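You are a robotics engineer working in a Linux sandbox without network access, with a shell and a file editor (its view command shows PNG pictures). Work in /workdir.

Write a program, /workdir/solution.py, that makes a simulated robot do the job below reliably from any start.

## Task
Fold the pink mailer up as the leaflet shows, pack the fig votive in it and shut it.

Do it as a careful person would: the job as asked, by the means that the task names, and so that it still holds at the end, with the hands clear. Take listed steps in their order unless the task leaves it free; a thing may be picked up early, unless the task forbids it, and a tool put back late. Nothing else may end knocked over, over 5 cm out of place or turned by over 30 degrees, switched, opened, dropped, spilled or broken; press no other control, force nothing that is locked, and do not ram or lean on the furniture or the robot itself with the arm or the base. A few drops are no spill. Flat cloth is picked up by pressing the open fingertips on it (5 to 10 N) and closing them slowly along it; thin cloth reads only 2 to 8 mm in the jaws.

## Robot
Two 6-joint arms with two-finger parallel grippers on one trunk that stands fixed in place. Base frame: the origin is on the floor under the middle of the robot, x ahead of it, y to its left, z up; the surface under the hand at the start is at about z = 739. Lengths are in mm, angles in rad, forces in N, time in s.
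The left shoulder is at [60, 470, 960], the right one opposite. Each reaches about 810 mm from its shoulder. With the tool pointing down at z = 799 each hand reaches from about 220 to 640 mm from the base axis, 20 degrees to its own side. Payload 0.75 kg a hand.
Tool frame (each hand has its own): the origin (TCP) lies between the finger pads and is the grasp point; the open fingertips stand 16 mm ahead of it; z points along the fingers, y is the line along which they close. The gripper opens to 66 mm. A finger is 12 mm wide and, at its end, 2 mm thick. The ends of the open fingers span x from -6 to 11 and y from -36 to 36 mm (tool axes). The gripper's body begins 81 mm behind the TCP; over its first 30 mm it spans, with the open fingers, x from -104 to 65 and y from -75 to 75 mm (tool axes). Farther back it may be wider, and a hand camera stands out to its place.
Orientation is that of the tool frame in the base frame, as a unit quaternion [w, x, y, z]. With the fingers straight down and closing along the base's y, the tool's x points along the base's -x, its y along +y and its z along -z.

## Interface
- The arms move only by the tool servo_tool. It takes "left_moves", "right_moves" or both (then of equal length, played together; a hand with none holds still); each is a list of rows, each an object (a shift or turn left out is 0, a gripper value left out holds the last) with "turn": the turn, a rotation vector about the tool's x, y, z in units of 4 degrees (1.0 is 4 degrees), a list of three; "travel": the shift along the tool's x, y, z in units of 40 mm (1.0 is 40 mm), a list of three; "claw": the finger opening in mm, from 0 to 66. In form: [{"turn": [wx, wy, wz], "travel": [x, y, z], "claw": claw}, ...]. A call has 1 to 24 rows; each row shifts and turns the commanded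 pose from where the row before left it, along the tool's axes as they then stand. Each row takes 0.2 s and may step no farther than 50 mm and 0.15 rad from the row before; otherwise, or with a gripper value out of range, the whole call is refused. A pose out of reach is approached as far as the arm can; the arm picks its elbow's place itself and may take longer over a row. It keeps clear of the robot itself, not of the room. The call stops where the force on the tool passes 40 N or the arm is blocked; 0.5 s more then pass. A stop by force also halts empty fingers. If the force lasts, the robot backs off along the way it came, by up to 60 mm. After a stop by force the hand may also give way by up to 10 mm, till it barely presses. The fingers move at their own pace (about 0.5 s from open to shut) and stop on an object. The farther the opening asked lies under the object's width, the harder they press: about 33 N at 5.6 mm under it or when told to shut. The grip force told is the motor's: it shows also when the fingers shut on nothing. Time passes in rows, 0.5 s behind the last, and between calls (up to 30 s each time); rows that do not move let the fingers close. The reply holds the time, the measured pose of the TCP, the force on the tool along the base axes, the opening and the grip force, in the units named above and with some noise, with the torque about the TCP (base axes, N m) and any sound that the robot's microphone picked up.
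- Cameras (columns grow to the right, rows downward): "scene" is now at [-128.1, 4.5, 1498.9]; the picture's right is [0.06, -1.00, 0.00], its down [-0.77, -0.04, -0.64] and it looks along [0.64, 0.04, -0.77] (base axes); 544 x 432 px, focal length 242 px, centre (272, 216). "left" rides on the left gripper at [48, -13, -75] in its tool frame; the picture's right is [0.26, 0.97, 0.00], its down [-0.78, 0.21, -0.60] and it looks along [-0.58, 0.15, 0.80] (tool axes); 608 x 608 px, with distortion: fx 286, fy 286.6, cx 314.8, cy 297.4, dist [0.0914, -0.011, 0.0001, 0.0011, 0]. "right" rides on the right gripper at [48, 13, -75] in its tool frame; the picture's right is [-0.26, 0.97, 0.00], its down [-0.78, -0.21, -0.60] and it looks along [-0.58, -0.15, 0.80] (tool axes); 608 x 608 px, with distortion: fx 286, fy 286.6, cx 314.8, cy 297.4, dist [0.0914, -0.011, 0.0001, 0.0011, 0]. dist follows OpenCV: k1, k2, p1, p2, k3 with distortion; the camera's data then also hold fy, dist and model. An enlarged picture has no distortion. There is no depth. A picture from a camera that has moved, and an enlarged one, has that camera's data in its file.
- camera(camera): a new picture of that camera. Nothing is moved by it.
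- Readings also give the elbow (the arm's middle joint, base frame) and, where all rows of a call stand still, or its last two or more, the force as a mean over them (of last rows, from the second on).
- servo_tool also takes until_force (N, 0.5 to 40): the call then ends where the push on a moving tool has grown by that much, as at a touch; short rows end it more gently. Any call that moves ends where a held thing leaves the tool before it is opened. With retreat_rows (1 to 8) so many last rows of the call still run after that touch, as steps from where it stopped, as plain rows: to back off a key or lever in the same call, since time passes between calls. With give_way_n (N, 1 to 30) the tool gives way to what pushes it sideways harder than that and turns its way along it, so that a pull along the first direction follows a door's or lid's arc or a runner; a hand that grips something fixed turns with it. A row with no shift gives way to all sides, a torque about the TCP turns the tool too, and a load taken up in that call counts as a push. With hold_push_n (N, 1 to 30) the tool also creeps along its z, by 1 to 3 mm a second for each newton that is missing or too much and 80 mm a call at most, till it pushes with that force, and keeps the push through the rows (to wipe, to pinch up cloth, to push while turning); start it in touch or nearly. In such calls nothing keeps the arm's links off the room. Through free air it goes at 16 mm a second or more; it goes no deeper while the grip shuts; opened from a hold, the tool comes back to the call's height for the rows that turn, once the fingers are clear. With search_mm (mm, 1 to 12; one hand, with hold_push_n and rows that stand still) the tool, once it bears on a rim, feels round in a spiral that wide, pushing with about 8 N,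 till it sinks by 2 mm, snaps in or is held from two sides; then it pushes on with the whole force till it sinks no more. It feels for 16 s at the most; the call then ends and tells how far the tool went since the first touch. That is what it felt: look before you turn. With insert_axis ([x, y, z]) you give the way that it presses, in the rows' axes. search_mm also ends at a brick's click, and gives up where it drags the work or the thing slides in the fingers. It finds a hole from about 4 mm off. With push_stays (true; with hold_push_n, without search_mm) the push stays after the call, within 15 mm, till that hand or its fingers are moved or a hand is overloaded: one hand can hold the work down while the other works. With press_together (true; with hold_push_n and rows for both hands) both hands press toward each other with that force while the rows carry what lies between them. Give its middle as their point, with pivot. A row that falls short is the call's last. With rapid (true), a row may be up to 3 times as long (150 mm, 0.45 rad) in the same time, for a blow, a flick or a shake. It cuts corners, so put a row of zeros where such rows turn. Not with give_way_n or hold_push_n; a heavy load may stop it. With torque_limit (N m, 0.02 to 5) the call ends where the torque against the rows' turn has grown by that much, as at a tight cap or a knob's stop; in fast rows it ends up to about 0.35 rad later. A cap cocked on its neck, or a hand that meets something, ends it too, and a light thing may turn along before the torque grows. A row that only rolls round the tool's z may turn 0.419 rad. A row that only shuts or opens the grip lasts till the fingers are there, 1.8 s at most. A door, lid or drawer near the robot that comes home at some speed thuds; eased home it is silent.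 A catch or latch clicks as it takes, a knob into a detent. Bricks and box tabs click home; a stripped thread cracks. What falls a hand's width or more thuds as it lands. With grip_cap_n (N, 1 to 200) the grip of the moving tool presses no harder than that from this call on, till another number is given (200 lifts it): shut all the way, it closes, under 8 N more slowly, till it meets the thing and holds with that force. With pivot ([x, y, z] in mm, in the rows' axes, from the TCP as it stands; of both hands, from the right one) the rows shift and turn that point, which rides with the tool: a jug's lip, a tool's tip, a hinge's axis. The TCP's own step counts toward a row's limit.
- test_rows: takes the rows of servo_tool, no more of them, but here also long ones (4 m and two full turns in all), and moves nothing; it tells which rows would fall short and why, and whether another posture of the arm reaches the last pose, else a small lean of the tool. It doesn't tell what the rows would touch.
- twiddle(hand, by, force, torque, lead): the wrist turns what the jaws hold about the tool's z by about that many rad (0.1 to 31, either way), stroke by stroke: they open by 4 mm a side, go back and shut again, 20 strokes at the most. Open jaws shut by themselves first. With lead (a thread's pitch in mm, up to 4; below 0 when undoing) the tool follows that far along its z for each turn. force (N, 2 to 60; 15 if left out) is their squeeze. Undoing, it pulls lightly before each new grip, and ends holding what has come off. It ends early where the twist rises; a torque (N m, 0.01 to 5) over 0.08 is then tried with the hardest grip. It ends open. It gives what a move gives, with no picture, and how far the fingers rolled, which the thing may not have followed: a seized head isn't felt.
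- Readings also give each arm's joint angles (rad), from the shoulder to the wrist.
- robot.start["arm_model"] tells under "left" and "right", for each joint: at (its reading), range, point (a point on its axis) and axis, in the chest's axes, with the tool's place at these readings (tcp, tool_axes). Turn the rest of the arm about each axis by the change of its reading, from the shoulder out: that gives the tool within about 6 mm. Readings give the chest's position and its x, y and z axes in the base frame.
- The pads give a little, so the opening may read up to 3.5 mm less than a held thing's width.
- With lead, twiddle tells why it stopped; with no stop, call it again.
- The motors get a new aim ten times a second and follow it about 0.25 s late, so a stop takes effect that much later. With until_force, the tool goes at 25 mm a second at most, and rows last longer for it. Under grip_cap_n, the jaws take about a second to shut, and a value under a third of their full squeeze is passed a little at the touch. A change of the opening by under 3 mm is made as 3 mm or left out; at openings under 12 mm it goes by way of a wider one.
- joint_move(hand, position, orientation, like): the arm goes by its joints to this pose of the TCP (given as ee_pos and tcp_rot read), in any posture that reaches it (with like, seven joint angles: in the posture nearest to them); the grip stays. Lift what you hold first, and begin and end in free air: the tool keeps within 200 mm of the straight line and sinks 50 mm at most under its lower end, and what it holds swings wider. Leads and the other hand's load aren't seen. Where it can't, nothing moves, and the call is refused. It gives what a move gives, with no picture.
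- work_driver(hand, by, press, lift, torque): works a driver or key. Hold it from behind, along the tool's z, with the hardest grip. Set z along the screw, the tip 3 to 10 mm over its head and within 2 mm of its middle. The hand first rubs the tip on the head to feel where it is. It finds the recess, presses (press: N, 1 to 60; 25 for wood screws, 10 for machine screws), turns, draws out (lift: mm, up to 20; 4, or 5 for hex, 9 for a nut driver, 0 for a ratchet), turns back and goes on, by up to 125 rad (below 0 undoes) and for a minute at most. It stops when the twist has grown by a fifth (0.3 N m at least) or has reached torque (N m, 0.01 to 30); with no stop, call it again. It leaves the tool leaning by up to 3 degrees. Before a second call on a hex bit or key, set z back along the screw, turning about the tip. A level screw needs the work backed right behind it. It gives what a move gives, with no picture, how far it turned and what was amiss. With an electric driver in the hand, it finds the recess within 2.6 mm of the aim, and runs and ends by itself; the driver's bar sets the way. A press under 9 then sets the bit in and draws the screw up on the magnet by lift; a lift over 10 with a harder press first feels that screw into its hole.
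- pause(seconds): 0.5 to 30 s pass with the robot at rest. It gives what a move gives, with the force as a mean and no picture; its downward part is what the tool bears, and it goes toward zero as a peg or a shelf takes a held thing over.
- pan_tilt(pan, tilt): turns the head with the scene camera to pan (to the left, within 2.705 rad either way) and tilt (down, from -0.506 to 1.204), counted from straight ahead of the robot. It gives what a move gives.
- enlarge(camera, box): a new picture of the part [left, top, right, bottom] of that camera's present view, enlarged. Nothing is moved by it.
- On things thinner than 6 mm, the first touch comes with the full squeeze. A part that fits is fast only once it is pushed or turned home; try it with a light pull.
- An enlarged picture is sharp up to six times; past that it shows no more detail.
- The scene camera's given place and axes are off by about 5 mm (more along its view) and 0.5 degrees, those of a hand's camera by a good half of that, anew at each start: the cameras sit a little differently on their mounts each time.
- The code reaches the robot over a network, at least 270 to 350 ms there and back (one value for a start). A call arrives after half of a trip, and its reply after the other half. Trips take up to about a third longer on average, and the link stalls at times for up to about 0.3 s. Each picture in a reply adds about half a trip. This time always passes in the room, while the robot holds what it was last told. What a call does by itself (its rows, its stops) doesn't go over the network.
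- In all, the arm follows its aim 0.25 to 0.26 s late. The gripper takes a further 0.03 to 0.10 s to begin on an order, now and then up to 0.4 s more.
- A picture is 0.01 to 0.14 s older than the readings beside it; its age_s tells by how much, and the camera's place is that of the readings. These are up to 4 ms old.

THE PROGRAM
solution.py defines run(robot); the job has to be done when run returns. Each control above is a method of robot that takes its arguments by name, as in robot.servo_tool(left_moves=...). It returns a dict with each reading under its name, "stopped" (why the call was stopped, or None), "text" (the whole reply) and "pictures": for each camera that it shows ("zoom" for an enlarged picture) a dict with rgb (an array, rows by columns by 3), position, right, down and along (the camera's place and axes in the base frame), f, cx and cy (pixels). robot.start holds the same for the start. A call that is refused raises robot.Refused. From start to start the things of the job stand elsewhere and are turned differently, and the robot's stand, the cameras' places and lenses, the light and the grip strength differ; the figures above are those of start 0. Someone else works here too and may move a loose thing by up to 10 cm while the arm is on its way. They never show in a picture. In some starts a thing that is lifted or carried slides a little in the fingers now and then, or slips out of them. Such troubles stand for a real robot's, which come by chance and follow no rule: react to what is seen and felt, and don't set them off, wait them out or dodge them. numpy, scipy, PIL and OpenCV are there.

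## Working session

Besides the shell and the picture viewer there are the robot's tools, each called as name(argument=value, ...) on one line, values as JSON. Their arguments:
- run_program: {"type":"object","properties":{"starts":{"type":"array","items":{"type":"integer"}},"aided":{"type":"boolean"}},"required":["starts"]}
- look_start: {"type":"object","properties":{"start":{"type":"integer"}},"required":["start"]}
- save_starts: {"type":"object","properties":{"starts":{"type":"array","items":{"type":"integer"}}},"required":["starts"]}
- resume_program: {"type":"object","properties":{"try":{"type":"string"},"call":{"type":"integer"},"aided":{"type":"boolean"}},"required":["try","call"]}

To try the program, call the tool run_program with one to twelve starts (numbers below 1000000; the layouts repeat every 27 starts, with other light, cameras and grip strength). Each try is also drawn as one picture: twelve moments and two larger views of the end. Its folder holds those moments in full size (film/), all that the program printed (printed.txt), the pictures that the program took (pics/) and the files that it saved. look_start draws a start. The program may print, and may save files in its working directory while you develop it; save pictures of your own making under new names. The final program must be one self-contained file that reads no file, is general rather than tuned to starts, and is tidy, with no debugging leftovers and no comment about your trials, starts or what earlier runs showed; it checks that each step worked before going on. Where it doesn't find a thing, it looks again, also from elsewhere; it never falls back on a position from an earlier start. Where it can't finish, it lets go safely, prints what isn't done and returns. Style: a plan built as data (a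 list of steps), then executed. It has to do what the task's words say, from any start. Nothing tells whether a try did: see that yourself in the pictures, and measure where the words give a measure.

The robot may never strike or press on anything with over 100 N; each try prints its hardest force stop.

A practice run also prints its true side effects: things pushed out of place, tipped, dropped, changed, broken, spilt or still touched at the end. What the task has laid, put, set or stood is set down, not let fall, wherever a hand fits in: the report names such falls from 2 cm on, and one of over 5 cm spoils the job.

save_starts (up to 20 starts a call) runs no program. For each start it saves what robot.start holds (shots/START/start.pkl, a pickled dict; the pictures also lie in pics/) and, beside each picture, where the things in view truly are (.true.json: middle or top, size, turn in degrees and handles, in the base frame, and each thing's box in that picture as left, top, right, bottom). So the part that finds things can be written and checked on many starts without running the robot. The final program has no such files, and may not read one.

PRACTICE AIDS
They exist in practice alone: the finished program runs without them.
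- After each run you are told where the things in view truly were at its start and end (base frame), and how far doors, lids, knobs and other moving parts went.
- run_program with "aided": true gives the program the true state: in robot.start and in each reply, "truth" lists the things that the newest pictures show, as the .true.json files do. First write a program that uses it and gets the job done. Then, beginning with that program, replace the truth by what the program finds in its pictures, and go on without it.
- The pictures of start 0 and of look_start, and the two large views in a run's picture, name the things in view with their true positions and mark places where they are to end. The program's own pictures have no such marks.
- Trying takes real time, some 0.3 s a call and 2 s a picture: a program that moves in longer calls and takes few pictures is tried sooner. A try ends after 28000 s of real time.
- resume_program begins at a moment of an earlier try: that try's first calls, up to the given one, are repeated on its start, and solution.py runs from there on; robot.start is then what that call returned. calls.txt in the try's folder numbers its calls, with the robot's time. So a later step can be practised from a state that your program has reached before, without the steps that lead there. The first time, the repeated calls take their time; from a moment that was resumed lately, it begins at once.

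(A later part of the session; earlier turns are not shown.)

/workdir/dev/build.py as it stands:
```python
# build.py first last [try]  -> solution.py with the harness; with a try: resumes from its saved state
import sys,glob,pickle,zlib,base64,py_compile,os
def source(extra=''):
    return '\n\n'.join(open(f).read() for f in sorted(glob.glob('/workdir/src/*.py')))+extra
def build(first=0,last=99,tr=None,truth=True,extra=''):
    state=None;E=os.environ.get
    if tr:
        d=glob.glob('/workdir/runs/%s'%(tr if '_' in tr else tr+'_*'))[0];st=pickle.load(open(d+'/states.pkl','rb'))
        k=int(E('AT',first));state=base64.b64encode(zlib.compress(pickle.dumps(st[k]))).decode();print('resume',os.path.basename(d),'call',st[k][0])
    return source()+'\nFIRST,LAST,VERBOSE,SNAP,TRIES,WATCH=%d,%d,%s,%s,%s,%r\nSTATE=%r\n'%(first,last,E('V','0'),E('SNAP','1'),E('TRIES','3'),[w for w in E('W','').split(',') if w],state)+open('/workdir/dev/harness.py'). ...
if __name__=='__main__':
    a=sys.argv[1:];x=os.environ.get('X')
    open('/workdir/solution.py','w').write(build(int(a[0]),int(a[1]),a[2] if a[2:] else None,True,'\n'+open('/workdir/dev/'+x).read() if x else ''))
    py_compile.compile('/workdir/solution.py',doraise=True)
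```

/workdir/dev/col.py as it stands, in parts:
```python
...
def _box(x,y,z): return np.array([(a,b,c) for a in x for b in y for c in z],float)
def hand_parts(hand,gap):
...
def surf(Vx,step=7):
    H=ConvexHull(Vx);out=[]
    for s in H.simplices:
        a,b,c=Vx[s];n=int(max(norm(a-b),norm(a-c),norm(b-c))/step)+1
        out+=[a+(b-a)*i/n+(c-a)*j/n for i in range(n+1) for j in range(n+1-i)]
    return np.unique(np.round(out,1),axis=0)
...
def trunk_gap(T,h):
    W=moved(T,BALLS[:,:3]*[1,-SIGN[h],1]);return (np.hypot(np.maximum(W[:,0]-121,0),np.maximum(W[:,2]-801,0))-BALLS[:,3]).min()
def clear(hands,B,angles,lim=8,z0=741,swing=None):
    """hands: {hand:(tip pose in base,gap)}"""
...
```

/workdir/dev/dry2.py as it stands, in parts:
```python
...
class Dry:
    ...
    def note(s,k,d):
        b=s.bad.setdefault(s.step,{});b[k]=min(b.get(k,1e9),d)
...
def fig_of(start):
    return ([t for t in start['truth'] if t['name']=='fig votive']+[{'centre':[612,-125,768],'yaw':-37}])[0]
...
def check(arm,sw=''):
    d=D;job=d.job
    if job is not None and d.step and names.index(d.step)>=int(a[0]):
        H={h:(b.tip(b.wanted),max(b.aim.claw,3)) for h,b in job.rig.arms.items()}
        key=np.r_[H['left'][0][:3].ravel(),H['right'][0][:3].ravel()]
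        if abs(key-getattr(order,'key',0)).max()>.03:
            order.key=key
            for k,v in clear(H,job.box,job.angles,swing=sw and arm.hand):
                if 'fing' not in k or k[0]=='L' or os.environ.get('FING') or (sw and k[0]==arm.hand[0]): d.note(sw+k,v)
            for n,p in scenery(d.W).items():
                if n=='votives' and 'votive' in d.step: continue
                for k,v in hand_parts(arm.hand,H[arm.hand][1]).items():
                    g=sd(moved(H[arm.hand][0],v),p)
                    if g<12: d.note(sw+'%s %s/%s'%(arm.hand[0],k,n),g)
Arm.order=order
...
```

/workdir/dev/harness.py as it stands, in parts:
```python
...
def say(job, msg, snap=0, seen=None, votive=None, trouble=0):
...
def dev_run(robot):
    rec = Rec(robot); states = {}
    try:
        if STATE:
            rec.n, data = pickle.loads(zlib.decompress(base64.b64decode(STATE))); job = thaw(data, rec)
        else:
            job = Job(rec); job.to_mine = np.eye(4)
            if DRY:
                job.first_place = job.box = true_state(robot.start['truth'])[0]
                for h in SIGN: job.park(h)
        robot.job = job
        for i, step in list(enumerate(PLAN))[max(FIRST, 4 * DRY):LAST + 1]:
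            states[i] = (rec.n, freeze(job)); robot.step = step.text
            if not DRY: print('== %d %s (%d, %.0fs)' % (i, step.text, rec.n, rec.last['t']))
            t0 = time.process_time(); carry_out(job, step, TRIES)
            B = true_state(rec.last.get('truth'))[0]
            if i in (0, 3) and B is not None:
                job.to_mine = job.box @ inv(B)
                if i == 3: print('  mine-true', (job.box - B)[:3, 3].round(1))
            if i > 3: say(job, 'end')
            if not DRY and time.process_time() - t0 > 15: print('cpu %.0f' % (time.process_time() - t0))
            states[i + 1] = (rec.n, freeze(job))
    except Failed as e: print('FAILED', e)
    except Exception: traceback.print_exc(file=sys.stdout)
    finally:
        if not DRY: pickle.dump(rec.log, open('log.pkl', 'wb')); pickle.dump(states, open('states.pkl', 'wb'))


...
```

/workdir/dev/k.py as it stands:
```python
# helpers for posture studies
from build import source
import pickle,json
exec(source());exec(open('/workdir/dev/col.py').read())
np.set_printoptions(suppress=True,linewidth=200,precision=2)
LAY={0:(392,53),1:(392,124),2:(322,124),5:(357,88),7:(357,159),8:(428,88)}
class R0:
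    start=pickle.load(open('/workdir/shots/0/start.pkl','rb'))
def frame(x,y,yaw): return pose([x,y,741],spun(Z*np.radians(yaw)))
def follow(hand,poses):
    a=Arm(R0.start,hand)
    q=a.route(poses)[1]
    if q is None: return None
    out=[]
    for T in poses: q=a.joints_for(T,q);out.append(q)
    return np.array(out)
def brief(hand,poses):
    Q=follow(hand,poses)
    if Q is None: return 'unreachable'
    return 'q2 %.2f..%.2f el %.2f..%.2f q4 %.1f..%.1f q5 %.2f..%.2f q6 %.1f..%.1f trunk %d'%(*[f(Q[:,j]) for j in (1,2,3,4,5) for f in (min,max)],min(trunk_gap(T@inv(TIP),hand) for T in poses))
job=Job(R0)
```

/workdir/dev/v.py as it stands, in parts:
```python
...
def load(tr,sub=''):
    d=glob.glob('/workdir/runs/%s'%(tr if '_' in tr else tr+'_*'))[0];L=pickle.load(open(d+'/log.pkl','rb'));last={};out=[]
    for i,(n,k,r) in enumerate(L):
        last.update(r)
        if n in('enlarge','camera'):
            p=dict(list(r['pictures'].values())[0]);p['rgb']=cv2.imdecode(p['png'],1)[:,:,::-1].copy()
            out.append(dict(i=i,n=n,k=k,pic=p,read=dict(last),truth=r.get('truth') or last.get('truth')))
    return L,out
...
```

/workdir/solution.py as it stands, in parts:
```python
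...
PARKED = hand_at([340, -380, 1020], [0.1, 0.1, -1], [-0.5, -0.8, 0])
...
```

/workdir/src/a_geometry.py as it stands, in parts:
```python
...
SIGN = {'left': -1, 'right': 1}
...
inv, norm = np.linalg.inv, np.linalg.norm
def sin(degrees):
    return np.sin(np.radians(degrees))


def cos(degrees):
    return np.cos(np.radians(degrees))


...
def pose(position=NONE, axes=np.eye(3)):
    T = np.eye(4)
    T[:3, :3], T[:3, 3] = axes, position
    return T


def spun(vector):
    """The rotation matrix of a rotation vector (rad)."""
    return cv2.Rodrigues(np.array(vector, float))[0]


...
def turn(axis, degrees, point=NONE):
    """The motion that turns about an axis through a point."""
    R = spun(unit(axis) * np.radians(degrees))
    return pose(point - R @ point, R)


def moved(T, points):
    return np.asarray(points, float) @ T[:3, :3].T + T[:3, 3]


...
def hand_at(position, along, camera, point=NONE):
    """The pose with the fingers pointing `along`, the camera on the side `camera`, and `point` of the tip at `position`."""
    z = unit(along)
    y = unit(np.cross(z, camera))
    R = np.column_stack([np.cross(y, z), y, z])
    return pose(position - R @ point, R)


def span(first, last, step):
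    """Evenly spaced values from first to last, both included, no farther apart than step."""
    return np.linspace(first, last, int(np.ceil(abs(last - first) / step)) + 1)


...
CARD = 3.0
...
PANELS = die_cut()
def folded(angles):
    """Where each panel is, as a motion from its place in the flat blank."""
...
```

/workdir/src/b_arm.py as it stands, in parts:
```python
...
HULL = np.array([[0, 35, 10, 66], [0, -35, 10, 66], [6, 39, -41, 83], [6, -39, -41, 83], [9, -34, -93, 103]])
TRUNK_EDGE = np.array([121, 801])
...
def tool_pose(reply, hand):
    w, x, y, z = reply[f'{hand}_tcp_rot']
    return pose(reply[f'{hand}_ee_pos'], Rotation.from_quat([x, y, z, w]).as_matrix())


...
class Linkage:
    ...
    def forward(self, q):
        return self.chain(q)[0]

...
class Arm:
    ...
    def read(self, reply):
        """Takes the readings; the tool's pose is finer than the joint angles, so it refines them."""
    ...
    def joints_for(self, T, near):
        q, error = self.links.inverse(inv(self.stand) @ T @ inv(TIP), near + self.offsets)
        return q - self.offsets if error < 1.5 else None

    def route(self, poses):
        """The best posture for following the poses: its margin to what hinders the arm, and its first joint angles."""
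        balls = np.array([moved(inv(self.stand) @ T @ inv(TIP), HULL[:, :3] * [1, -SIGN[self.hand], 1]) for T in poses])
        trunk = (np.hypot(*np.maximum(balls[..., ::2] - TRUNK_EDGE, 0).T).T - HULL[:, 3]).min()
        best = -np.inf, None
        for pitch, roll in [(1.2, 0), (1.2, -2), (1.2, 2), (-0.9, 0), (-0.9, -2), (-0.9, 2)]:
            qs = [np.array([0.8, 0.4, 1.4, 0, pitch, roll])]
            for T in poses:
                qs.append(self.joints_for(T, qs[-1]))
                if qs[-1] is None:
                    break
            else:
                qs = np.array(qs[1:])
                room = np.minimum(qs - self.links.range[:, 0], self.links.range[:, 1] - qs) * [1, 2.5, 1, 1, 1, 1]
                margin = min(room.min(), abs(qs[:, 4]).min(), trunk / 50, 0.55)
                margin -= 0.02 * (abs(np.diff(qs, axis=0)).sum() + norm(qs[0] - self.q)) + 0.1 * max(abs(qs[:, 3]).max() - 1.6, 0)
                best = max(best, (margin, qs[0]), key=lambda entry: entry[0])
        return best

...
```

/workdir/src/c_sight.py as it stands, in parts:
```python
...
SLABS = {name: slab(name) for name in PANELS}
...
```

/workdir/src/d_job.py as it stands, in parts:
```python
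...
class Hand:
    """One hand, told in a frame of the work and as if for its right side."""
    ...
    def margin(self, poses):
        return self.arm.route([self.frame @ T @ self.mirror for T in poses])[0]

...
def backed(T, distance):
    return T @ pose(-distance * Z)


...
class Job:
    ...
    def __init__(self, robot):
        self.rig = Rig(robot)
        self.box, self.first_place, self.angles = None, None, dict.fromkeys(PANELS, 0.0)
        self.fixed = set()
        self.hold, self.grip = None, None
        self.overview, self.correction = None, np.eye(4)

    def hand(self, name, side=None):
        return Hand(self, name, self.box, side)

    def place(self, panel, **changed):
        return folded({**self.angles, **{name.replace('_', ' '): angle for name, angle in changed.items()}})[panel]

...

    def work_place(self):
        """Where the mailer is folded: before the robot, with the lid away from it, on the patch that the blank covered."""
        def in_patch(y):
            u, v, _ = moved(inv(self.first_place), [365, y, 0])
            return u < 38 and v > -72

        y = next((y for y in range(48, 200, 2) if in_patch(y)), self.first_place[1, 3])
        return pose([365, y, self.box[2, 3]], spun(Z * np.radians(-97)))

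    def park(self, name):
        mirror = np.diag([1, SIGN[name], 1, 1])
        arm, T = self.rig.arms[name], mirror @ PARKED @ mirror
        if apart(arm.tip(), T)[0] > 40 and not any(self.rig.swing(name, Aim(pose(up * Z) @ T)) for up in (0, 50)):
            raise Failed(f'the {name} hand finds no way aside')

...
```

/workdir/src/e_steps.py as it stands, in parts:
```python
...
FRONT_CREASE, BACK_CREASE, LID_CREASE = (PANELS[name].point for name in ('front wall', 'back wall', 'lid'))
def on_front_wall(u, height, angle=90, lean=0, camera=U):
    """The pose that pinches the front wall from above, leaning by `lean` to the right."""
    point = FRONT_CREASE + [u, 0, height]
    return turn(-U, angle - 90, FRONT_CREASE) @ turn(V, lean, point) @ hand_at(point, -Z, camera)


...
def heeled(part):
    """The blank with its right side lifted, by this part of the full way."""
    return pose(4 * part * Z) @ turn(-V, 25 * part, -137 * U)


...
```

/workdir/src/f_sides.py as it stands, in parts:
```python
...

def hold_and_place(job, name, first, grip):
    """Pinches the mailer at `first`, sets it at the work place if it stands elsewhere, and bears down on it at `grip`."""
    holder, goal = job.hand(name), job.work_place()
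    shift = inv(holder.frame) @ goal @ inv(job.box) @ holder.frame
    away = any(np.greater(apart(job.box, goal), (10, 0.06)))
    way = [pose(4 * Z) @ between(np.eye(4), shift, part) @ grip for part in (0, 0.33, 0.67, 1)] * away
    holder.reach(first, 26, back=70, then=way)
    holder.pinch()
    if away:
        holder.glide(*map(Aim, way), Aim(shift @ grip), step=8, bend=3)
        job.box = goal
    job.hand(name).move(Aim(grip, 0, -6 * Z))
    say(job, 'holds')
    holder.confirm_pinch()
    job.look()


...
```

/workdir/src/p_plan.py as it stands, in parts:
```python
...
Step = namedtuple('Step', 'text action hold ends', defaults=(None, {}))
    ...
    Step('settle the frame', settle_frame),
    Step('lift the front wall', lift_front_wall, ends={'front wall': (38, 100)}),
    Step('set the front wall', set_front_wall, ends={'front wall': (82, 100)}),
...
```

```bash
cd /workdir/dev; cat > place3.py <<'EOF'
from k import *
SEG=pickle.load(open('seg.pkl','rb'));M={**pickle.load(open('marg0.pkl','rb')),**pickle.load(open('marg1.pkl','rb'))}
X,Y,YAW=list(range(335,426,30)),list(range(-10,171,30)),list(range(-118,-69,7))
G={'Rears':(7,8),'Lears':(9,10),'outer':(11,12),'inner':(13,14),'tuck':(16,),'Rwing':(17,),'Lwing+draw':(18,19),'close':(20,)}
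print('rows y',Y,'cols yaw',YAW,'blocks x',X)
for g,st in G.items():
    m=np.min([M[i] for i,s in enumerate(SEG) if i in M and int(s['step'].split()[0]) in st],axis=0)
    print(g)
    for j,y in enumerate(Y): print('%4d '%y+' | '.join(' '.join('%2d'%round(100*v) if v>-.01 else ' .' for v in m[i,j]) for i in range(len(X))))
EOF
python3 place3.py
```

```text
rows y [-10, 20, 50, 80, 110, 140, 170] cols yaw [-118, -111, -104, -97, -90, -83, -76] blocks x [335, 365, 395, 425]
Rears
 -10  .  .  .  . 20 33 30 |  .  . 19 27 37 38 34 |  . 18 24 33 42 43 39 |  5 23 30 38 48 49 44
  20  .  .  .  . 20 29 25 |  .  . 21 29 38 34 30 |  . 23 27 34 43 40 35 |  . 27 32 40 49 46 40
  50  .  .  .  . 20 26 21 |  .  . 21 31 39 32 26 |  . 13 30 37 45 37 31 |  . 25 35 42 51 43 37
  80  .  .  .  . 20 25 18 |  .  . 21 35 38 30 23 |  .  6 35 40 44 36 29 |  . 17 40 45 49 42 26
 110  .  .  .  . 20 25 17 |  .  . 21 39 38 30 22 |  .  0 33 44 43 35 21 |  . 10 41 45 30  7  .
 140  .  .  .  . 20 26 17 |  .  . 16 44 39 31  9 |  .  . 25 36 20  .  . |  .  4 19  0  .  .  .
 170  .  .  .  . 20 14  . |  .  . 11 19  .  .  . |  .  .  .  .  .  .  . |  .  .  .  .  .  .  .
Lears
 -10  1 16 34 39 20  .  . |  . 27 38 44 37 28 21 |  7 37 44 50 43 34 26 |  . 31 49 55 48 39 31
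  20  6  8 38 41 20  .  . |  . 19 42 47 37 27 19 |  . 28 47 52 42 33 24 |  . 35 53 55 48 38 29
  50 10  1 30 42 20  .  . |  . 11 39 47 37 27 18 |  . 20 46 52 42 33 23 |  2 27 52 55 48 38 29
  80 13  . 23 40 20  .  . |  3  5 31 44 38 29 19 |  . 14 38 49 43 34 24 |  . 21 44 54 49 39 29
 110 15  . 17 35 20  .  . |  6  0 25 40 38 30 21 |  .  8 31 45 43 35 26 |  . 14 36 50 48 40 30
 140 16  . 12 32 20  .  . |  8  . 19 36 34 31 21 |  1  3 25 41 39 36 28 |  .  9 30 46 44 41 33
 170 17  .  8 28 20  .  . | 10  . 14 33 31 30 21 |  3  . 19 38 36 34 29 |  .  4 24 42 40 31 14
outer
 -10  .  . 23 28 35 43 24 |  . 12 28 33 40 48 31 |  . 24 33 38 46 53 37 |  3 33 38 44 52 55 42
  20  .  . 25 31 37 45 29 |  .  5 32 36 43 50 37 |  . 16 37 42 48 55 43 |  . 25 42 47 54 55 48
  50  .  . 18 36 41 47 29 |  .  0 28 41 46 54 39 |  0 10 35 46 52 55 48 |  . 18 40 52 55 55 52
  80  .  . 13 37 46 46 30 |  .  . 22 42 51 50 40 |  3  4 30 47 55 55 50 |  . 12 37 52 55 55 55
 110  .  .  8 34 47 43 33 |  .  . 17 40 52 48 42 |  3  0 24 45 55 53 49 |  .  7 30 50 55 55 54
 140  .  .  4 28 45 40 34 |  .  . 12 35 50 45 41 |  7  . 19 41 55 51 46 |  0  3 24 45 55 55 52
 170  .  .  1 23 44 39 34 |  .  .  8 29 49 44 39 |  7  . 14 34 52 48 41 |  0  0 19 33 32 26 15
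inner
 -10  . 19 22 29 38 31 15 | 16 23 27 35 44 36 23 | 18 27 33 40 49 42 30 | 21 32 38 46 55 48 36
  20  . 19 26 32 37 29 19 | 11 22 31 37 43 34 26 | 13 26 36 43 49 40 32 | 17 30 42 49 55 46 38
  50  . 14 27 35 37 28 19 |  6 18 31 40 43 33 25 |  9 22 36 46 48 39 30 | 13 27 41 52 54 45 36
  80  . 10 24 37 38 28 19 |  1 15 29 42 43 33 24 |  7 20 34 48 49 39 30 | 12 25 39 53 54 45 35
 110  .  8 22 36 39 30 20 |  5 14 27 41 44 35 25 |  9 19 33 45 49 40 30 |  0 14 22 27 29 28 19
 140  . 10 22 35 38 32 23 |  . 11 22 29 33 34 27 |  .  .  .  4  8  9  0 |  .  .  .  .  .  .  .
 170  .  .  .  .  3  7  7 |  .  .  .  .  .  .  . |  .  .  .  .  .  .  . |  .  .  .  .  .  .  .
tuck
 -10  .  . 55 55 48 29  7 |  .  . 22 55 54 36 15 |  .  .  . 37 55 41 22 |  .  .  .  . 49 47 28
  20  . 27 55 55 55 36 14 |  .  . 44 55 55 42 22 |  .  .  . 54 55 47 28 |  .  .  .  4 55 53 34
  50  . 46 55 55 55 44 22 |  .  . 55 55 55 49 29 |  .  .  3 55 55 54 35 |  .  .  . 27 55 55 41
  80  . 47 55 55 55 52 31 |  .  2 54 55 55 55 38 |  .  . 24 55 55 55 43 |  .  .  . 41 55 55 48
 110 12 44 55 55 55 55 41 |  . 24 51 55 55 55 47 |  .  . 36 55 55 55 52 |  .  .  . 49 55 55 55
 140 27 40 51 55 55 55 52 |  . 33 47 55 55 55 55 |  .  . 41 54 55 55 55 |  .  .  . 49 55 55 55
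 170 24 36 47 55 55 55 51 |  . 30 43 53 55 55 55 |  .  . 37 49 55 55 55 |  .  .  . 44 55 55 55
Rwing
 -10 14 28 32 37 45 55 55 | 17 29 31 38 47 55 55 | 22 26 30 39 50 55  . | 23 23 30 41 52 34  .
  20  9 23 27 32 40 51 55 | 12 25 26 32 42 54 46 | 16 21 25 34 45 55  . | 19 18 25 36 48  .  .
  50  6 18 22 26 35 46 55 |  7 21 20 27 38 50  5 | 11 17 19 29 41 40  . | 15 13 19 31 44  .  .
  80  5 13 17 20 30 42 38 |  2 17 14 22 33 46  . |  7 13 13 24 37  5  . | 11  8 14 27 33  .  .
 110  2  9 12 15 26 39  . |  2 14  8 17 30 29  . |  5 11  7 20 34  .  . | 11  5 10 24  .  .  .
 140  4  7  9  9 22 37  . |  7 13  3 13 27  .  . |  9 12  3 18 19  .  . | 13  9  9 24  .  .  .
 170 10 10  9  6 21  .  . | 12 15  6 12 27  .  . | 15 17  9 19  .  .  . | 18 16 14  2  .  .  .
Lwing+draw
 -10  . 26 32 31 33 33 29 |  .  . 36 36 27 34 27 |  .  .  . 33 43 35 27 |  .  .  .  9 49 37 27
  20  . 41 40 39 34 39 34 |  .  . 44 41 26 40 33 |  .  .  . 33 37 41 32 |  .  .  . 25 43 42 32
  50  . 48 47 47 33 38 39 |  .  . 49 42 25 45 38 |  .  . 35 33 31 46 38 |  .  .  . 24 38 47 38
  80 16 48 54 49 32 34 44 |  . 35 51 42 23 41 43 |  .  . 42 33 26 48 43 |  .  .  . 23 33 53 43
 110 29 47 55 39 30 30 46 |  . 36 53 42 20 37 49 |  .  . 43 32 22 44 49 |  .  .  . 20 29 51 49
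 140 30 46 53 39 28 26 43 |  . 35 50 42 17 34 53 |  .  . 41 30 19 41 54 |  .  .  . 17 26 48 38
 170 29 44 47 38 24 23 42 |  . 34 43 41 11 31 52 |  .  . 39 27 16 38 41 |  .  .  . 11 23 46  .
close
 -10 23 52 55 55 52 24  . |  . 38 55 55 55 36  7 |  .  . 50 55 55 48 19 |  .  .  . 55 55 55 30
  20 36 50 55 55 55 30  2 |  . 44 55 55 55 41 13 |  .  9 52 55 55 52 24 |  .  . 25 55 55 55 35
  50 34 47 55 55 55 36  8 | 23 42 55 55 55 47 20 |  . 33 49 55 55 55 31 |  .  . 42 55 55 55 41
  80 32 44 55 55 55 43 16 | 25 39 51 55 55 54 27 |  . 32 46 55 55 55 38 |  .  . 40 54 55 55 48
 110 30 41 52 55 55 51 24 | 23 36 48 55 55 55 35 |  5 30 43 55 55 55 46 |  . 11 37 50 55 55 55
 140 27 38 49 55 55 51 34 | 20 33 44 55 55 55 45 | 12 27 39 51 55 55 55 |  . 19 34 46 55 55 55
 170 24 35 45 54 53 46 40 | 18 29 40 50 55 55 49 | 10 23 35 47 55 55 55 |  . 16 30 42 54 55 55
```

```bash
cd /workdir/dev; cat > place4.py <<'EOF'
from k import *
import sys
SEG=pickle.load(open('seg.pkl','rb'))
def cloud(steps):
    out=[]
    for s in SEG:
        if int(s['step'].split()[0]) in steps:
            for T,c in zip(s['P'],s['claw']):
                parts=hand_parts(s['hand'],max(c,3));parts['wrist']=_box([-35,35],[-35,35],[-200,-250])
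                out.append(moved(T,np.vstack([np.vstack([v,(v[:,None]+v[None]).reshape(-1,3)/2]) for v in parts.values()])))
    return np.unique(np.round(np.vstack(out)/6)*6,axis=0)
def card(ang): return np.vstack([moved(T,SLABS[n].points[::5]) for n,T in folded(ang).items()])
A0={'front wall':88,'back wall':88,'lid':-28};A1={**A0,**{f'{s} {p}':90 for s in SIGN for p in('outer wall','wall top','inner wall','front ear','back ear')}}
G={'ears':np.vstack([cloud((7,8,9,10)),card(A0)]),'walls':np.vstack([cloud((11,12,13,14)),card(A0)]),'lid':np.vstack([cloud((16,17,18,19,20)),card(A1)])}
def box_sd(P,lo,hi): return norm(np.maximum(np.maximum(np.array(lo)-P,P-np.array(hi)),0),axis=1)
def gaps(P,W,t):
    Q=moved(inv(W),P);L=moved(inv(pose([0,287,0])@turn(-U,19.3)),Q)
    F=moved(inv(pose([*t['centre'][:2],741],spun(Z*np.radians(t['yaw'])))),P)
    vot=min(np.hypot(np.maximum(np.hypot(F[:,0],F[:,1]-k)-26,0),np.maximum(F[:,2]-44,0)).min() for k in(-85,0,85))
    return box_sd(L,[-135,0,0],[290,60,300]).min(),box_sd(Q,[-490,405,0],[-210,600,240]).min(),min(vot,box_sd(F,[-50,-140,0],[50,140,9]).min())
LAYS={}
for n in (0,1,2,3,4,5,6,7,8,9,10):
    tr=[t for c in('scene','left','right') for t in json.load(open(f'/workdir/shots/{n}/pics/000_{c}.true.json'))['things']]
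    m=[t for t in tr if t['name']=='pink mailer'][0];LAYS[n]=frame(*m['centre'][:2],-45),[t for t in tr if t['name']=='fig votive'][0]
if __name__=='__main__':
    Y,YAW,X=range(10,131,20),(-97,-90,-85),(350,380)
    print('cols: x',X,'yaw',YAW,'cell = min clearance + cause; edge = lowest v of floor corners')
    for n in (0,1,2,5,7,8):
        W,t=LAYS[n];print('layout',n,W[:2,3],t['centre'])
        for y in Y:
            row=[]
            for g,P in G.items():
                c=[]
                for x in X:
                    for w in YAW:
                        d=gaps(moved(frame(x,y,w),P),W,t);c.append('%2d%s'%(min(min(d),99),'lbv'[np.argmin(d)]))
                row.append(g+' '+' '.join(c))
            print('%4d '%y+' | '.join(row),'edge',[int(moved(inv(W)@frame(x,y,-90),[88,-57,0])[1]) for x in X])
EOF
sed -i 's/^from k import \*/from k import *\nfrom k import _box/' place4.py; python3 place4.py
```

```text
cols: x (350, 380) yaw (-97, -90, -85) cell = min clearance + cause; edge = lowest v of floor corners
layout 0 [392.  53.] [608.0, -151.0, 768.0]
  10 ears 66l 65v 44v 46l 44v 29v | walls 39l 76l 67v 10l 49l 43v | lid 24l 34l 45l  4l 14l 25l edge [-162, -141]
  30 ears 53l 59v 39v 33l 36v 28v | walls 36l 70l 67v  9l 43l 47v | lid 11l 21l 38l  0l  1l 11l edge [-148, -127]
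  50 ears 39l 52l 40v 19l 32l 26v | walls 33l 65l 64v  4l 37l 42v | lid  0l  8l 29l  0l  0l  6l edge [-134, -113]
  70 ears 26l 42l 46v  6l 18l 29v | walls 27b 65l 64v  1l 36l 42v | lid  0l  4l 20l  0l  0l  0l edge [-120, -98]
  90 ears 14l 34l 56l  0l  9l 27l | walls 13b 52b 64v  0b 30b 40v | lid  0l  0l 22l  0l  0l  0l edge [-106, -84]
 110 ears  6l 33l 59l  0l  7l 32l | walls  0b 38b 68v  0b 16b 43v | lid  0l  0l 15b  0l  0l  0l edge [-91, -70]
 130 ears  6l 42l 68l  0l 19l 43l | walls  0b 23b 54b  0b  2b 33b | lid  0l  0l  1b  0l  0l  0l edge [-77, -56]
layout 1 [392. 124.] [633.0, -73.0, 768.0]
  10 ears 94v 80v 73v 70v 59v 55v | walls 67l 95l 92v 47l 70l 62v | lid 72l 81l 92l 51l 61l 72l edge [-212, -191]
  30 ears 97v 86v 82v 74v 66v 61v | walls 54l 88l 91v 34l 61l 61v | lid 58l 68l 79l 38l 48l 59l edge [-198, -177]
  50 ears 87l 91v 76v 67l 75v 61v | walls 43l 84l 91v 21l 57l 61v | lid 45l 55l 65l 25l 35l 45l edge [-184, -163]
  70 ears 73l 80v 68v 53l 66l 50v | walls 40l 80l 90v 11l 52l 66v | lid 31l 41l 52l 11l 21l 32l edge [-170, -149]
  90 ears 60l 72l 64v 40l 52l 42v | walls 38l 74l 82v  9l 46l 70v | lid 18l 28l 41l  0l  8l 19l edge [-156, -135]
 110 ears 47l 59l 63v 27l 39l 39v | walls 34l 68l 78v  7l 40l 63l | lid  5l 15l 36l  0l  0l  9l edge [-142, -120]
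 130 ears 33l 47l 63l 13l 26l 39l | walls 31l 64l 78v  3l 35l 62l | lid  0l  9l 23l  0l  0l  3l edge [-127, -106]
layout 2 [322. 124.] [546.0, -90.0, 768.0]
  10 ears 56v 43v 27v 34v 14v  0v | walls 21l 43l 27v  1l 14v  0v | lid 25l 35l 45l  5l 15l 25l edge [-163, -142]
  30 ears 53l 49v 35v 33l 21v  7v | walls  7l 30l 35v  0l 10l  7v | lid 11l 21l 32l  0l  1l 12l edge [-149, -127]
  50 ears 40l 43v 29v 20l 29v 15v | walls  0l 19l 43v  0l  0l 15v | lid  0l  8l 19l  0l  0l  0l edge [-135, -113]
  70 ears 27l 33v 26v  7l 19l 22v | walls  0l 15l 43l  0l  0l 15l | lid  0l  0l  5l  0l  0l  0l edge [-120, -99]
  90 ears 13l 26l 22v  0l  6l 16v | walls  0l 11l 35l  0l  0l 10l | lid  0l  0l  0l  0l  0l  0l edge [-106, -85]
 110 ears  0l 12l 23l  0l  0l  3l | walls  0l  5l 28l  0l  0l  2l | lid  0l  0l  0l  0l  0l  0l edge [-92, -71]
 130 ears  0l  0l  9l  0l  0l  0l | walls  0l  1l 23l  0l  0l  0l | lid  0l  0l  0l  0l  0l  0l edge [-78, -57]
layout 5 [357.  88.] [599.0, -143.0, 767.0]
  10 ears 66l 78l 67v 46l 58l 42v | walls 20l 53l 81l  0l 24l 54l | lid 24l 34l 45l  4l 14l 25l edge [-162, -141]
  30 ears 53l 65l 65v 33l 45l 40v | walls  7l 48l 75l  0l 20l 48l | lid 11l 21l 31l  0l  1l 11l edge [-148, -127]
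  50 ears 39l 52l 62l 19l 32l 42l | walls  5l 43l 67l  0l 16l 41l | lid  0l  7l 18l  0l  0l  0l edge [-134, -113]
  70 ears 26l 38l 49l  6l 18l 29l | walls  4l 37l 60l  0l 10l 33l | lid  0l  0l  5l  0l  0l  0l edge [-120, -98]
  90 ears 13l 25l 36l  0l  5l 15l | walls  0l 31l 57l  0l  4l 28l | lid  0l  0l  0l  0l  0l  0l edge [-106, -84]
 110 ears  0l 12l 27l  0l  0l  2l | walls  0l 33l 54l  0l  8l 25l | lid  0l  0l  0l  0l  0l  0l edge [-91, -70]
 130 ears  0l  3l 22l  0l  0l  0l | walls  0b 23b 54b  0l  1l 26l | lid  0l  0l  0l  0l  0l  0l edge [-77, -56]
layout 7 [357. 159.] [577.0, -18.0, 768.0]
  10 ears 50v 33v 22v 27v 14v  5v | walls 57v 44v 34v 27v 14v  5v | lid 57v 49v 45v 29v 23v 21v edge [-212, -191]
  30 ears 43v 29v 23v 19v 14v  3v | walls 54l 44v 33v 30v 14v  3v | lid 58l 59v 57v 38l 35v 33v edge [-198, -177]
  50 ears 44v 37v 33v 23v 16v  6v | walls 41l 46v 35v 21l 16v  6v | lid 45l 55l 65l 25l 35l 45v edge [-184, -163]
  70 ears 52v 46v 34v 33v 19v  5v | walls 27l 49v 34v  7l 19v  5v | lid 31l 41l 52l 11l 21l 32l edge [-170, -149]
  90 ears 58v 50v 34v 40l 20v  5v | walls 14l 50v 34v  0l 20v  5v | lid 18l 28l 39l  0l  8l 19l edge [-156, -135]
 110 ears 47l 51v 34v 27l 21v  8v | walls  8l 46l 34v  0l 18l  8v | lid  5l 15l 25l  0l  0l  5l edge [-142, -120]
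 130 ears 33l 46l 34v 13l 26l 20v | walls  4l 40l 44v  0l 13l 20v | lid  0l  1l 12l  0l  0l  0l edge [-127, -106]
layout 8 [428.  88.] [648.0, -89.0, 768.0]
  10 ears 99v 94v 88v 83v 72v 68v | walls 77l 99l 99v 50l 91v 75v | lid 72l 81l 92l 51l 61l 72l edge [-212, -191]
  30 ears 99l 99v 84v 80l 82v 73v | walls 75l 99l 99v 46l 86l 74v | lid 58l 68l 82l 38l 48l 59l edge [-198, -177]
  50 ears 87l 90v 74v 67l 77v 62v | walls 73l 99l 99v 44l 80l 77v | lid 45l 55l 75l 25l 35l 48l edge [-184, -163]
  70 ears 73l 82v 68v 53l 66l 54v | walls 69l 99l 92v 40l 74l 76v | lid 31l 45l 64l 11l 21l 42l edge [-170, -149]
  90 ears 61l 79v 68v 40l 53l 50v | walls 63b 99l 87v 37l 70l 70v | lid 18l 41l 56l  0l 13l 30l edge [-156, -135]
 110 ears 49l 71l 72v 27l 46l 52v | walls 49b 88b 87v 28b 67b 70v | lid  5l 30l 55l  0l  9l 26l edge [-142, -120]
 130 ears 42l 67l 79v 15l 39l 57v | walls 35b 74b 84v 14b 52b 68v | lid  3l 27l 51b  0l  0l 26l edge [-127, -106]
```

```bash
cd /workdir; cat runs/058_start0/printed.txt | cut -c1-260; cat runs/058_start7/printed.txt | cut -c1-260; cd dev; cat > t5.py <<'EOF'
from v import *
exec(open('/workdir/dev/col.py').read())
for tr in ('058_start0','058_start7'):
    L,out=load(tr)
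    for i,(n,k,r) in enumerate(L):
        if 'out of reach' in r.get('text','') or r.get('stopped'):
            print(tr,i,n,[l for l in r['text'].split('\n') if 'reach' in l][:2],[round(trunk_gap(tool_pose(r,h),h),1) for h in SIGN])
EOF
python3 t5.py
```

```text
== 0 find the blank (call 0, t=0)
(np.int64(582), np.float64(0.7646048109965635))
mine-true [-5.1  2.5  0.7] [0.   0.   0.52] [-0.28  0.05  0.  ]
cpu 8
== 1 gauge the left arm (call 6, t=6)
0 18 45 427 0.76 off 14.9 2.93 miss 0.33
0 18 45 209 0.66 off 1.0 0.19 miss 0.33
-90 40 -45 349 0.69 off 4.6 0.68 miss 0.33
   [17 left short: m would meet the robot's body; short by 11.0 mm and 0.0 rad)]
FAILED a hand fell short of its aim ['gauge_arm:812', 'glide:636', 'glide:375', 'move:369']
== 0 find the blank (call 0, t=0)
(np.int64(489), np.float64(0.7709611451942741))
mine-true [-1.  -3.1  1. ] [0.   0.   0.22] [-0.02  0.35 -0.  ]
cpu 9
== 1 gauge the left arm (call 6, t=5)
0 18 45 398 0.72 off 7.7 3.35 miss 0.35
0 18 45 237 0.69 off 1.1 0.15 miss 0.37
-90 40 -45 372 0.69 off 4.6 0.72 miss 0.38
   [17 left short: m would meet the robot's body; short by 18.0 mm and 0.0 rad)]
FAILED a hand fell short of its aim ['gauge_arm:812', 'glide:636', 'glide:375', 'move:369']
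058_start0 17 servo_tool ["left hand out of reach, approached as far as the arm can: row 4 (row 4: the arm would meet the robot's body; short by 11.0 mm and 0.0 rad)"] [np.float64(45.7), np.float64(222.8)]
058_start7 17 servo_tool ["left hand out of reach, approached as far as the arm can: row 5 (row 5: the arm would meet the robot's body; short by 18.0 mm and 0.0 rad)"] [np.float64(19.0), np.float64(223.3)]
```

```bash
cd /workdir; python3 - <<'EOF'
p='src/b_arm.py';s=open(p).read()
old=s[s.index("        balls = np.array([moved(inv(self.stand)"):s.index("        best = -np.inf, None")]
s=s.replace(old,"")
s=s.replace("""                margin = min(room.min(), abs(qs[:, 4]).min(), trunk / 50, 0.55)
""","""                margin = min(room.min(), abs(qs[:, 4]).min(), min(map(self.trunk_gap, qs)) / 50, 0.55)
""")
s=s.replace("""    def route(self, poses):""","""    def trunk_gap(self, q):
        balls = moved(self.links.forward(q), HULL[:, :3] * [1, -SIGN[self.hand], 1])
        return (np.hypot(*np.maximum(balls[:, ::2] - TRUNK_EDGE, 0).T) - HULL[:, 3]).min()

    def route(self, poses):""")
open(p,'w').write(s)
p='src/d_job.py';s=open(p).read()
old=s[s.index("    def work_place(self):"):s.index("    def park(self, name):")]
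s=s.replace(old,"")
s=s.replace("self.box, self.first_place, self.angles = None, None, dict.fromkeys(PANELS, 0.0)\n        self.fixed = set()","self.box = self.first_place = self.work_place = None\n        self.angles, self.fixed = dict.fromkeys(PANELS, 0.0), set()")
open(p,'w').write(s)
p='src/f_sides.py';s=open(p).read()
s=s.replace("job.work_place()","job.work_place")
s=s.replace('''def hold_and_place(''','''def choose_work_place(job):
    """Squarely before the robot, as near as the hands can work, and drawn forward from what stands behind the blank."""
    for x in range(350, 390, 5):
        y = min(range(0, 112, 2), key=lambda y: abs(moved(inv(job.first_place), [x, y, 0])[1] + 55))
        job.work_place = pose([x, y, job.box[2, 3]], spun(Z * np.radians(-90)))
        if all(Hand(job, name, job.work_place).margin([on_front_wall(45, 30, 84, 25, -U)]) > 0.22 for name in SIGN):
            break
    say(job, f'work place {x} {y}')


def hold_and_place(''')
open(p,'w').write(s)
p='src/p_plan.py';s=open(p).read()
s=s.replace("""    Step('lift the front wall'""","""    Step('choose where to work', choose_work_place),
    Step('lift the front wall'""")
open(p,'w').write(s)
p='dev/harness.py';s=open(p).read()
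s=s.replace("if i > 3: say(job, 'end')","if i > 4: say(job, 'end')\n            if i == 4: print('  work', job.work_place[:2, 3])")
open(p,'w').write(s)
p='dev/dry2.py';s=open(p).read()
s=s.replace("if n=='votives' and 'votive' in d.step: continue","if n=='votives' and 'votive' in d.step: p=p[(norm(p[:,:2]-fig_of(D.start)['centre'][:2],axis=1)>28)&(p[:,2]>755)]")
s=s.replace("if g<12: d.note(sw+'%s %s/%s'%(arm.hand[0],k,n),g)","if g<20: d.note(sw+'%s %s/%s'%(arm.hand[0],k,n),g)")
open(p,'w').write(s)
EOF
cd dev; export OMP_NUM_THREADS=1 OPENBLAS_NUM_THREADS=1; (python3 dry2.py 4 30 0 1 2 4 > /tmp/d1 2>&1 & python3 dry2.py 4 30 5 6 7 8 > /tmp/d2 2>&1; wait); cat /tmp/d1 /tmp/d2 | cut -c1-230
```

```text
  work [350.  18.]
start 0 [392.  53.] 272 calls 570 s
    6 set the front wall: l rail/back wall 6
    7 raise the back wall: Ldummy/Rrail 5
    8 fold the right back ear: Lcam/Rcam 13
    10 fold the left back ear: Lcam/Rcam 13
    14 lock the left inner wall: l rail/left inner wall 5
    15 lock the right inner wall: r rail/right inner wall 5; Lrail/Rrail 14
    21 tuck the lid in: l cam/tuck flap -1; l cam/left lid wing 5; ~l fing-1/tuck flap 0
  work [360.  78.]
start 1 [392. 124.] 272 calls 570 s
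    6 set the front wall: l rail/back wall 6
    7 raise the back wall: r limit5 4; Ldummy/Rrail 5
    8 fold the right back ear: Lcam/Rcam 13
    10 fold the left back ear: Lcam/Rcam 13
    14 lock the left inner wall: l rail/left inner wall 5
    15 lock the right inner wall: r rail/right inner wall 5; Lrail/Rrail 14
    16 pack the fig votive: r fing-1/votives 17; r cam/votives 16
    21 tuck the lid in: l cam/tuck flap -1; l cam/left lid wing 5; ~l fing-1/tuck flap -9
  work [350.  18.]
start 2 [322. 124.] 272 calls 572 s
    7 raise the back wall: r rail/votives 11; r fing-1/votives 15; r limit5 5; Ldummy/Rrail 5
    8 fold the right back ear: Lcam/Rcam 13
    10 fold the left back ear: Lcam/Rcam 13
    14 lock the left inner wall: l rail/left inner wall 5
    15 lock the right inner wall: r rail/right inner wall 5; Lrail/Rrail 14
    21 tuck the lid in: l cam/tuck flap -1; l cam/left lid wing 5; ~l fing-1/tuck flap -8
  work [350.  18.]
start 4 [392.  53.] 272 calls 570 s
    6 set the front wall: l rail/back wall 6
    7 raise the back wall: Ldummy/Rrail 5
    8 fold the right back ear: Lcam/Rcam 13
    10 fold the left back ear: Lcam/Rcam 13
    14 lock the left inner wall: l rail/left inner wall 5
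    15 lock the right inner wall: r rail/right inner wall 5; Lrail/Rrail 14
    21 tuck the lid in: l cam/tuck flap -1; l cam/left lid wing 5; ~l fing-1/tuck flap 0
  work [350.  18.]
start 5 [357.  88.] 272 calls 570 s
    6 set the front wall: l rail/back wall 6
    7 raise the back wall: Ldummy/Rrail 5
    8 fold the right back ear: r rail/right lid wing 7; Lcam/Rcam 13
    10 fold the left back ear: l rail/left lid wing 7; Lcam/Rcam 12
    14 lock the left inner wall: l rail/left inner wall 5
    15 lock the right inner wall: r rail/right inner wall 5
    21 tuck the lid in: l cam/tuck flap -1; l cam/left lid wing 5; ~l fing-1/tuck flap 0
  work [350.  18.]
start 6 [322. 124.] 272 calls 572 s
    7 raise the back wall: r rail/votives 15; r limit5 4; Ldummy/Rrail 5
    8 fold the right back ear: r fing+1/votives 19; Lcam/Rcam 13
    10 fold the left back ear: Lcam/Rcam 13
    14 lock the left inner wall: l rail/left inner wall 5
    15 lock the right inner wall: r rail/right inner wall 5; Lrail/Rrail 14
    16 pack the fig votive: r fing+1/votives 18
    21 tuck the lid in: l cam/tuck flap -1; l cam/left lid wing 5; ~l fing-1/tuck flap 0
  work [360.  78.]
start 7 [357. 159.] 272 calls 571 s
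    7 raise the back wall: r rail/votives 17; r fing-1/votives 19; Ldummy/Rrail 5; r limit5 6
    8 fold the right back ear: Lcam/Rcam 13
    10 fold the left back ear: Lcam/Rcam 13
    14 lock the left inner wall: l rail/left inner wall 5
    15 lock the right inner wall: r rail/right inner wall 5; Lrail/Rrail 14
    16 pack the fig votive: r rail/right lid wing 4; r cam/votives 13
    21 tuck the lid in: l cam/tuck flap -1; l cam/left lid wing 4; ~l fing-1/tuck flap -9
  work [360.  78.]
start 8 [428.  88.] 272 calls 570 s
    7 raise the back wall: Ldummy/Rrail 5
    8 fold the right back ear: Lcam/Rcam 13
    10 fold the left back ear: Lcam/Rcam 13
    14 lock the left inner wall: l rail/left inner wall 5
    15 lock the right inner wall: r rail/right inner wall 5; Lrail/Rrail 14
    16 pack the fig votive: r cam/votives 9
    21 tuck the lid in: l cam/tuck flap -1; l cam/left lid wing 5; ~l fing-1/tuck flap -9
```

```bash
cd /workdir/dev; cat > heel1.py <<'EOF'
from k import *
job.rig.arms['right'].q=job.rig.arms['right'].joints_for(PARKED,job.rig.arms['right'].q)
def way(sw):
    in_jaws=turn(Z,sw,[47,190,0])@hand_at([47,190,CARD/2],[-cos(5),0,-sin(5)],-V)
    w=[(0,0,1),(15,10,.95),(30,10,.6),(45,8,.25),(60,5,0),(75,0,0),(90,0,0)]+[(a,-55*(a-90)/54,0) for a in span(100,144,12)]
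    P=[heeled(h)@turn(U,-2*h,FRONT_CREASE)@job.place('lid',back_wall=a,lid=l)@in_jaws for a,l,h in w]
    return [backed(P[0],115)]+P
for y in (53,124,159):
  for yaw in (-100,-106,-112):
    for sw in (0,):
        print(y,yaw,sw,brief('right',[frame(365,y,yaw)@T for T in way(sw)]))
print(job.rig.arms['right'].links.range)
for y in (53,124,159):
    Q=follow('right',[frame(365,y,-106)@T for T in way(0)]);print(y);print(Q[:,3:].T)
EOF
python3 heel1.py
```

```text
53 -100 0 q2 0.67..0.96 el 1.18..1.98 q4 -1.8..-0.5 q5 -1.23..-0.68 q6 0.2..2.9 trunk 87
53 -106 0 q2 0.57..0.86 el 1.38..2.03 q4 -1.6..-0.3 q5 -1.23..-0.58 q6 0.1..2.7 trunk 72
53 -112 0 q2 0.48..0.78 el 1.53..2.06 q4 -1.4..-0.1 q5 -1.24..-0.49 q6 0.1..2.6 trunk 59
124 -100 0 q2 0.75..1.11 el 0.85..1.75 q4 1.2..2.7 q5 0.62..1.07 q6 -2.9..0.0 trunk 87
124 -106 0 q2 0.65..0.99 el 1.10..1.79 q4 -1.8..-0.2 q5 -1.06..-0.50 q6 0.1..3.0 trunk 72
124 -112 0 q2 0.55..0.89 el 1.28..1.81 q4 -1.5..-0.0 q5 -1.07..-0.38 q6 0.0..2.8 trunk 59
159 -100 0 unreachable
159 -106 0 q2 0.70..1.07 el 0.90..1.65 q4 1.2..2.9 q5 0.48..0.98 q6 -3.0..0.1 trunk 72
159 -112 0 q2 0.60..0.96 el 1.12..1.68 q4 -1.7..-0.0 q5 -0.98..-0.35 q6 0.0..3.0 trunk 59
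[[-3.05  3.05]
 [-1.82  1.22]
 [ 0.03  3.11]
 [-3.05  3.05]
 [-1.83  2.2 ]
 [-3.05  3.05]]
53
[[-1.6  -1.57 -1.58 -1.14 -0.83 -0.67 -0.59 -0.48 -0.45 -0.42 -0.39 -0.36 -0.34]
 [-0.76 -0.64 -0.58 -0.68 -0.89 -1.09 -1.11 -1.15 -1.16 -1.18 -1.19 -1.21 -1.23]
 [ 2.64  2.74  2.37  1.67  1.13  0.76  0.53  0.21  0.19  0.17  0.16  0.14  0.13]]
124
[[-1.6  -1.73 -1.78 -1.18 -0.77 -0.57 -0.49 -0.38 -0.35 -0.32 -0.29 -0.26 -0.24]
 [-0.65 -0.55 -0.5  -0.54 -0.74 -0.94 -0.96 -1.   -1.01 -1.02 -1.03 -1.05 -1.06]
 [ 2.77  3.    2.67  1.81  1.18  0.78  0.55  0.21  0.19  0.18  0.16  0.15  0.13]]
159
[[ 1.5   1.27  1.18  1.87  2.37  2.6   2.69  2.8   2.83  2.86  2.89  2.92  2.94]
 [ 0.6   0.53  0.49  0.48  0.66  0.86  0.87  0.92  0.92  0.93  0.94  0.96  0.98]
 [-0.29  0.06 -0.25 -1.2  -1.92 -2.35 -2.59 -2.93 -2.95 -2.97 -2.98 -3.   -3.01]]
```

```bash
cd /workdir/dev; cat > heel1.py <<'EOF'
from place4 import *
from k import _box
a=job.rig.arms['right'];a.q=a.joints_for(PARKED,a.q)
def heeled(part,H): return pose(4*part*Z)@turn(-V,H*part,-137*U)
def way(sw,H,pitch):
    in_jaws=turn(Z,sw,[47,190,0])@hand_at([47,190,CARD/2],[-cos(pitch),0,-sin(pitch)],-V)
    w=[(0,0,1),(15,10,.95),(30,10,.6),(45,8,.25),(60,5,0),(75,0,0),(90,0,0)]+[(a,-55*(a-90)/54,0) for a in span(100,144,12)]
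    P=[heeled(h,H)@turn(U,-2*h,FRONT_CREASE)@job.place('lid',back_wall=a,lid=l)@in_jaws for a,l,h in w]
    return [backed(P[0],115)]+P
for x,y in ((365,124),(350,110)):
  for yaw in (-106,-111):
    for sw,H,pitch in ((0,25,5),(-10,25,5),(10,25,5),(0,28,5),(0,25,10),(0,25,15)):
        P=[frame(x,y,yaw)@T for T in way(sw,H,pitch)]
        C=np.vstack([moved(T,np.vstack([surf(v,15) for v in hand_parts('right',60).values()])) for T in P[:4]])
        Lh=frame(x,y,yaw)@turn(U,16,FRONT_CREASE)@on_front_wall(-22,18,87,-7,-U)
        hh=min([d for k,d in clear({'left':(Lh,2),'right':(P[-1],2)},frame(x,y,yaw),{},lim=40) if k[0]=='L'] or [99])
        print(x,y,yaw,sw,H,pitch,brief('right',P)[18:],'vot',[int(gaps(C,*LAYS[n])[2]) for n in (2,6,7)],'hands %d'%hh)
EOF
python3 heel1.py
```

```text
365 124 -106 0 25 5 .10..1.79 q4 -1.8..-0.2 q5 -1.06..-0.50 q6 0.1..3.0 trunk 72 vot [13, 16, 11] hands 99
365 124 -106 -10 25 5 .24..1.75 q4 -1.4..-0.2 q5 -1.29..-0.33 q6 0.1..2.8 trunk 69 vot [21, 27, 13] hands 99
365 124 -106 10 25 5 .85..1.80 q4 1.1..2.9 q5 0.64..0.89 q6 -3.0..0.0 trunk 78 vot [10, 11, 9] hands 99
365 124 -106 0 28 5 .02..1.79 q4 1.1..2.9 q5 0.51..1.06 q6 -3.0..0.1 trunk 72 vot [24, 31, 24] hands 99
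365 124 -106 0 25 10  vot [19, 25, 18] hands 44
365 124 -106 0 25 15  vot [22, 36, 21] hands 35
365 124 -111 0 25 5 .25..1.81 q4 -1.6..-0.1 q5 -1.07..-0.40 q6 0.1..2.8 trunk 61 vot [14, 20, 10] hands 99
365 124 -111 -10 25 5 .37..1.86 q4 -1.1..-0.1 q5 -1.29..-0.27 q6 0.1..2.4 trunk 58 vot [24, 33, 13] hands 99
365 124 -111 10 25 5 .07..1.82 q4 -2.0..-0.1 q5 -0.81..-0.55 q6 0.1..3.0 trunk 68 vot [8, 11, 7] hands 99
365 124 -111 0 28 5  vot [26, 32, 23] hands 99
365 124 -111 0 25 10  vot [21, 28, 17] hands 44
365 124 -111 0 25 15  vot [28, 35, 24] hands 35
350 110 -106 0 25 5 .24..1.87 q4 -1.6..-0.2 q5 -1.12..-0.49 q6 0.1..2.9 trunk 58 vot [13, 17, 10] hands 99
350 110 -106 -10 25 5 .37..1.84 q4 -1.3..-0.2 q5 -1.34..-0.35 q6 0.1..2.6 trunk 54 vot [23, 32, 13] hands 99
350 110 -106 10 25 5 .04..1.89 q4 -2.0..-0.3 q5 -0.89..-0.64 q6 0.1..3.0 trunk 65 vot [8, 11, 7] hands 99
350 110 -106 0 28 5 .18..1.87 q4 -1.9..-0.2 q5 -1.12..-0.49 q6 0.1..3.1 trunk 58 vot [26, 31, 23] hands 99
350 110 -106 0 25 10  vot [20, 26, 17] hands 44
350 110 -106 0 25 15  vot [28, 34, 24] hands 35
350 110 -111 0 25 5 .38..1.90 q4 -1.4..-0.1 q5 -1.12..-0.41 q6 0.0..2.7 trunk 47 vot [20, 24, 10] hands 99
350 110 -111 -10 25 5 .49..1.95 q4 -0.9..-0.0 q5 -1.35..-0.31 q6 0.0..2.3 trunk 43 vot [31, 31, 16] hands 99
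350 110 -111 10 25 5 .22..1.91 q4 -1.9..-0.1 q5 -0.86..-0.56 q6 0.0..2.9 trunk 54 vot [9, 13, 7] hands 99
350 110 -111 0 28 5 .32..1.90 q4 -1.7..-0.1 q5 -1.12..-0.39 q6 0.0..2.9 trunk 47 vot [30, 34, 23] hands 99
350 110 -111 0 25 10 .35..1.90 q4 -1.7..0.1 q5 -1.12..-0.34 q6 -0.0..3.0 trunk 40 vot [25, 30, 16] hands 44
350 110 -111 0 25 15  vot [31, 36, 21] hands 35
```

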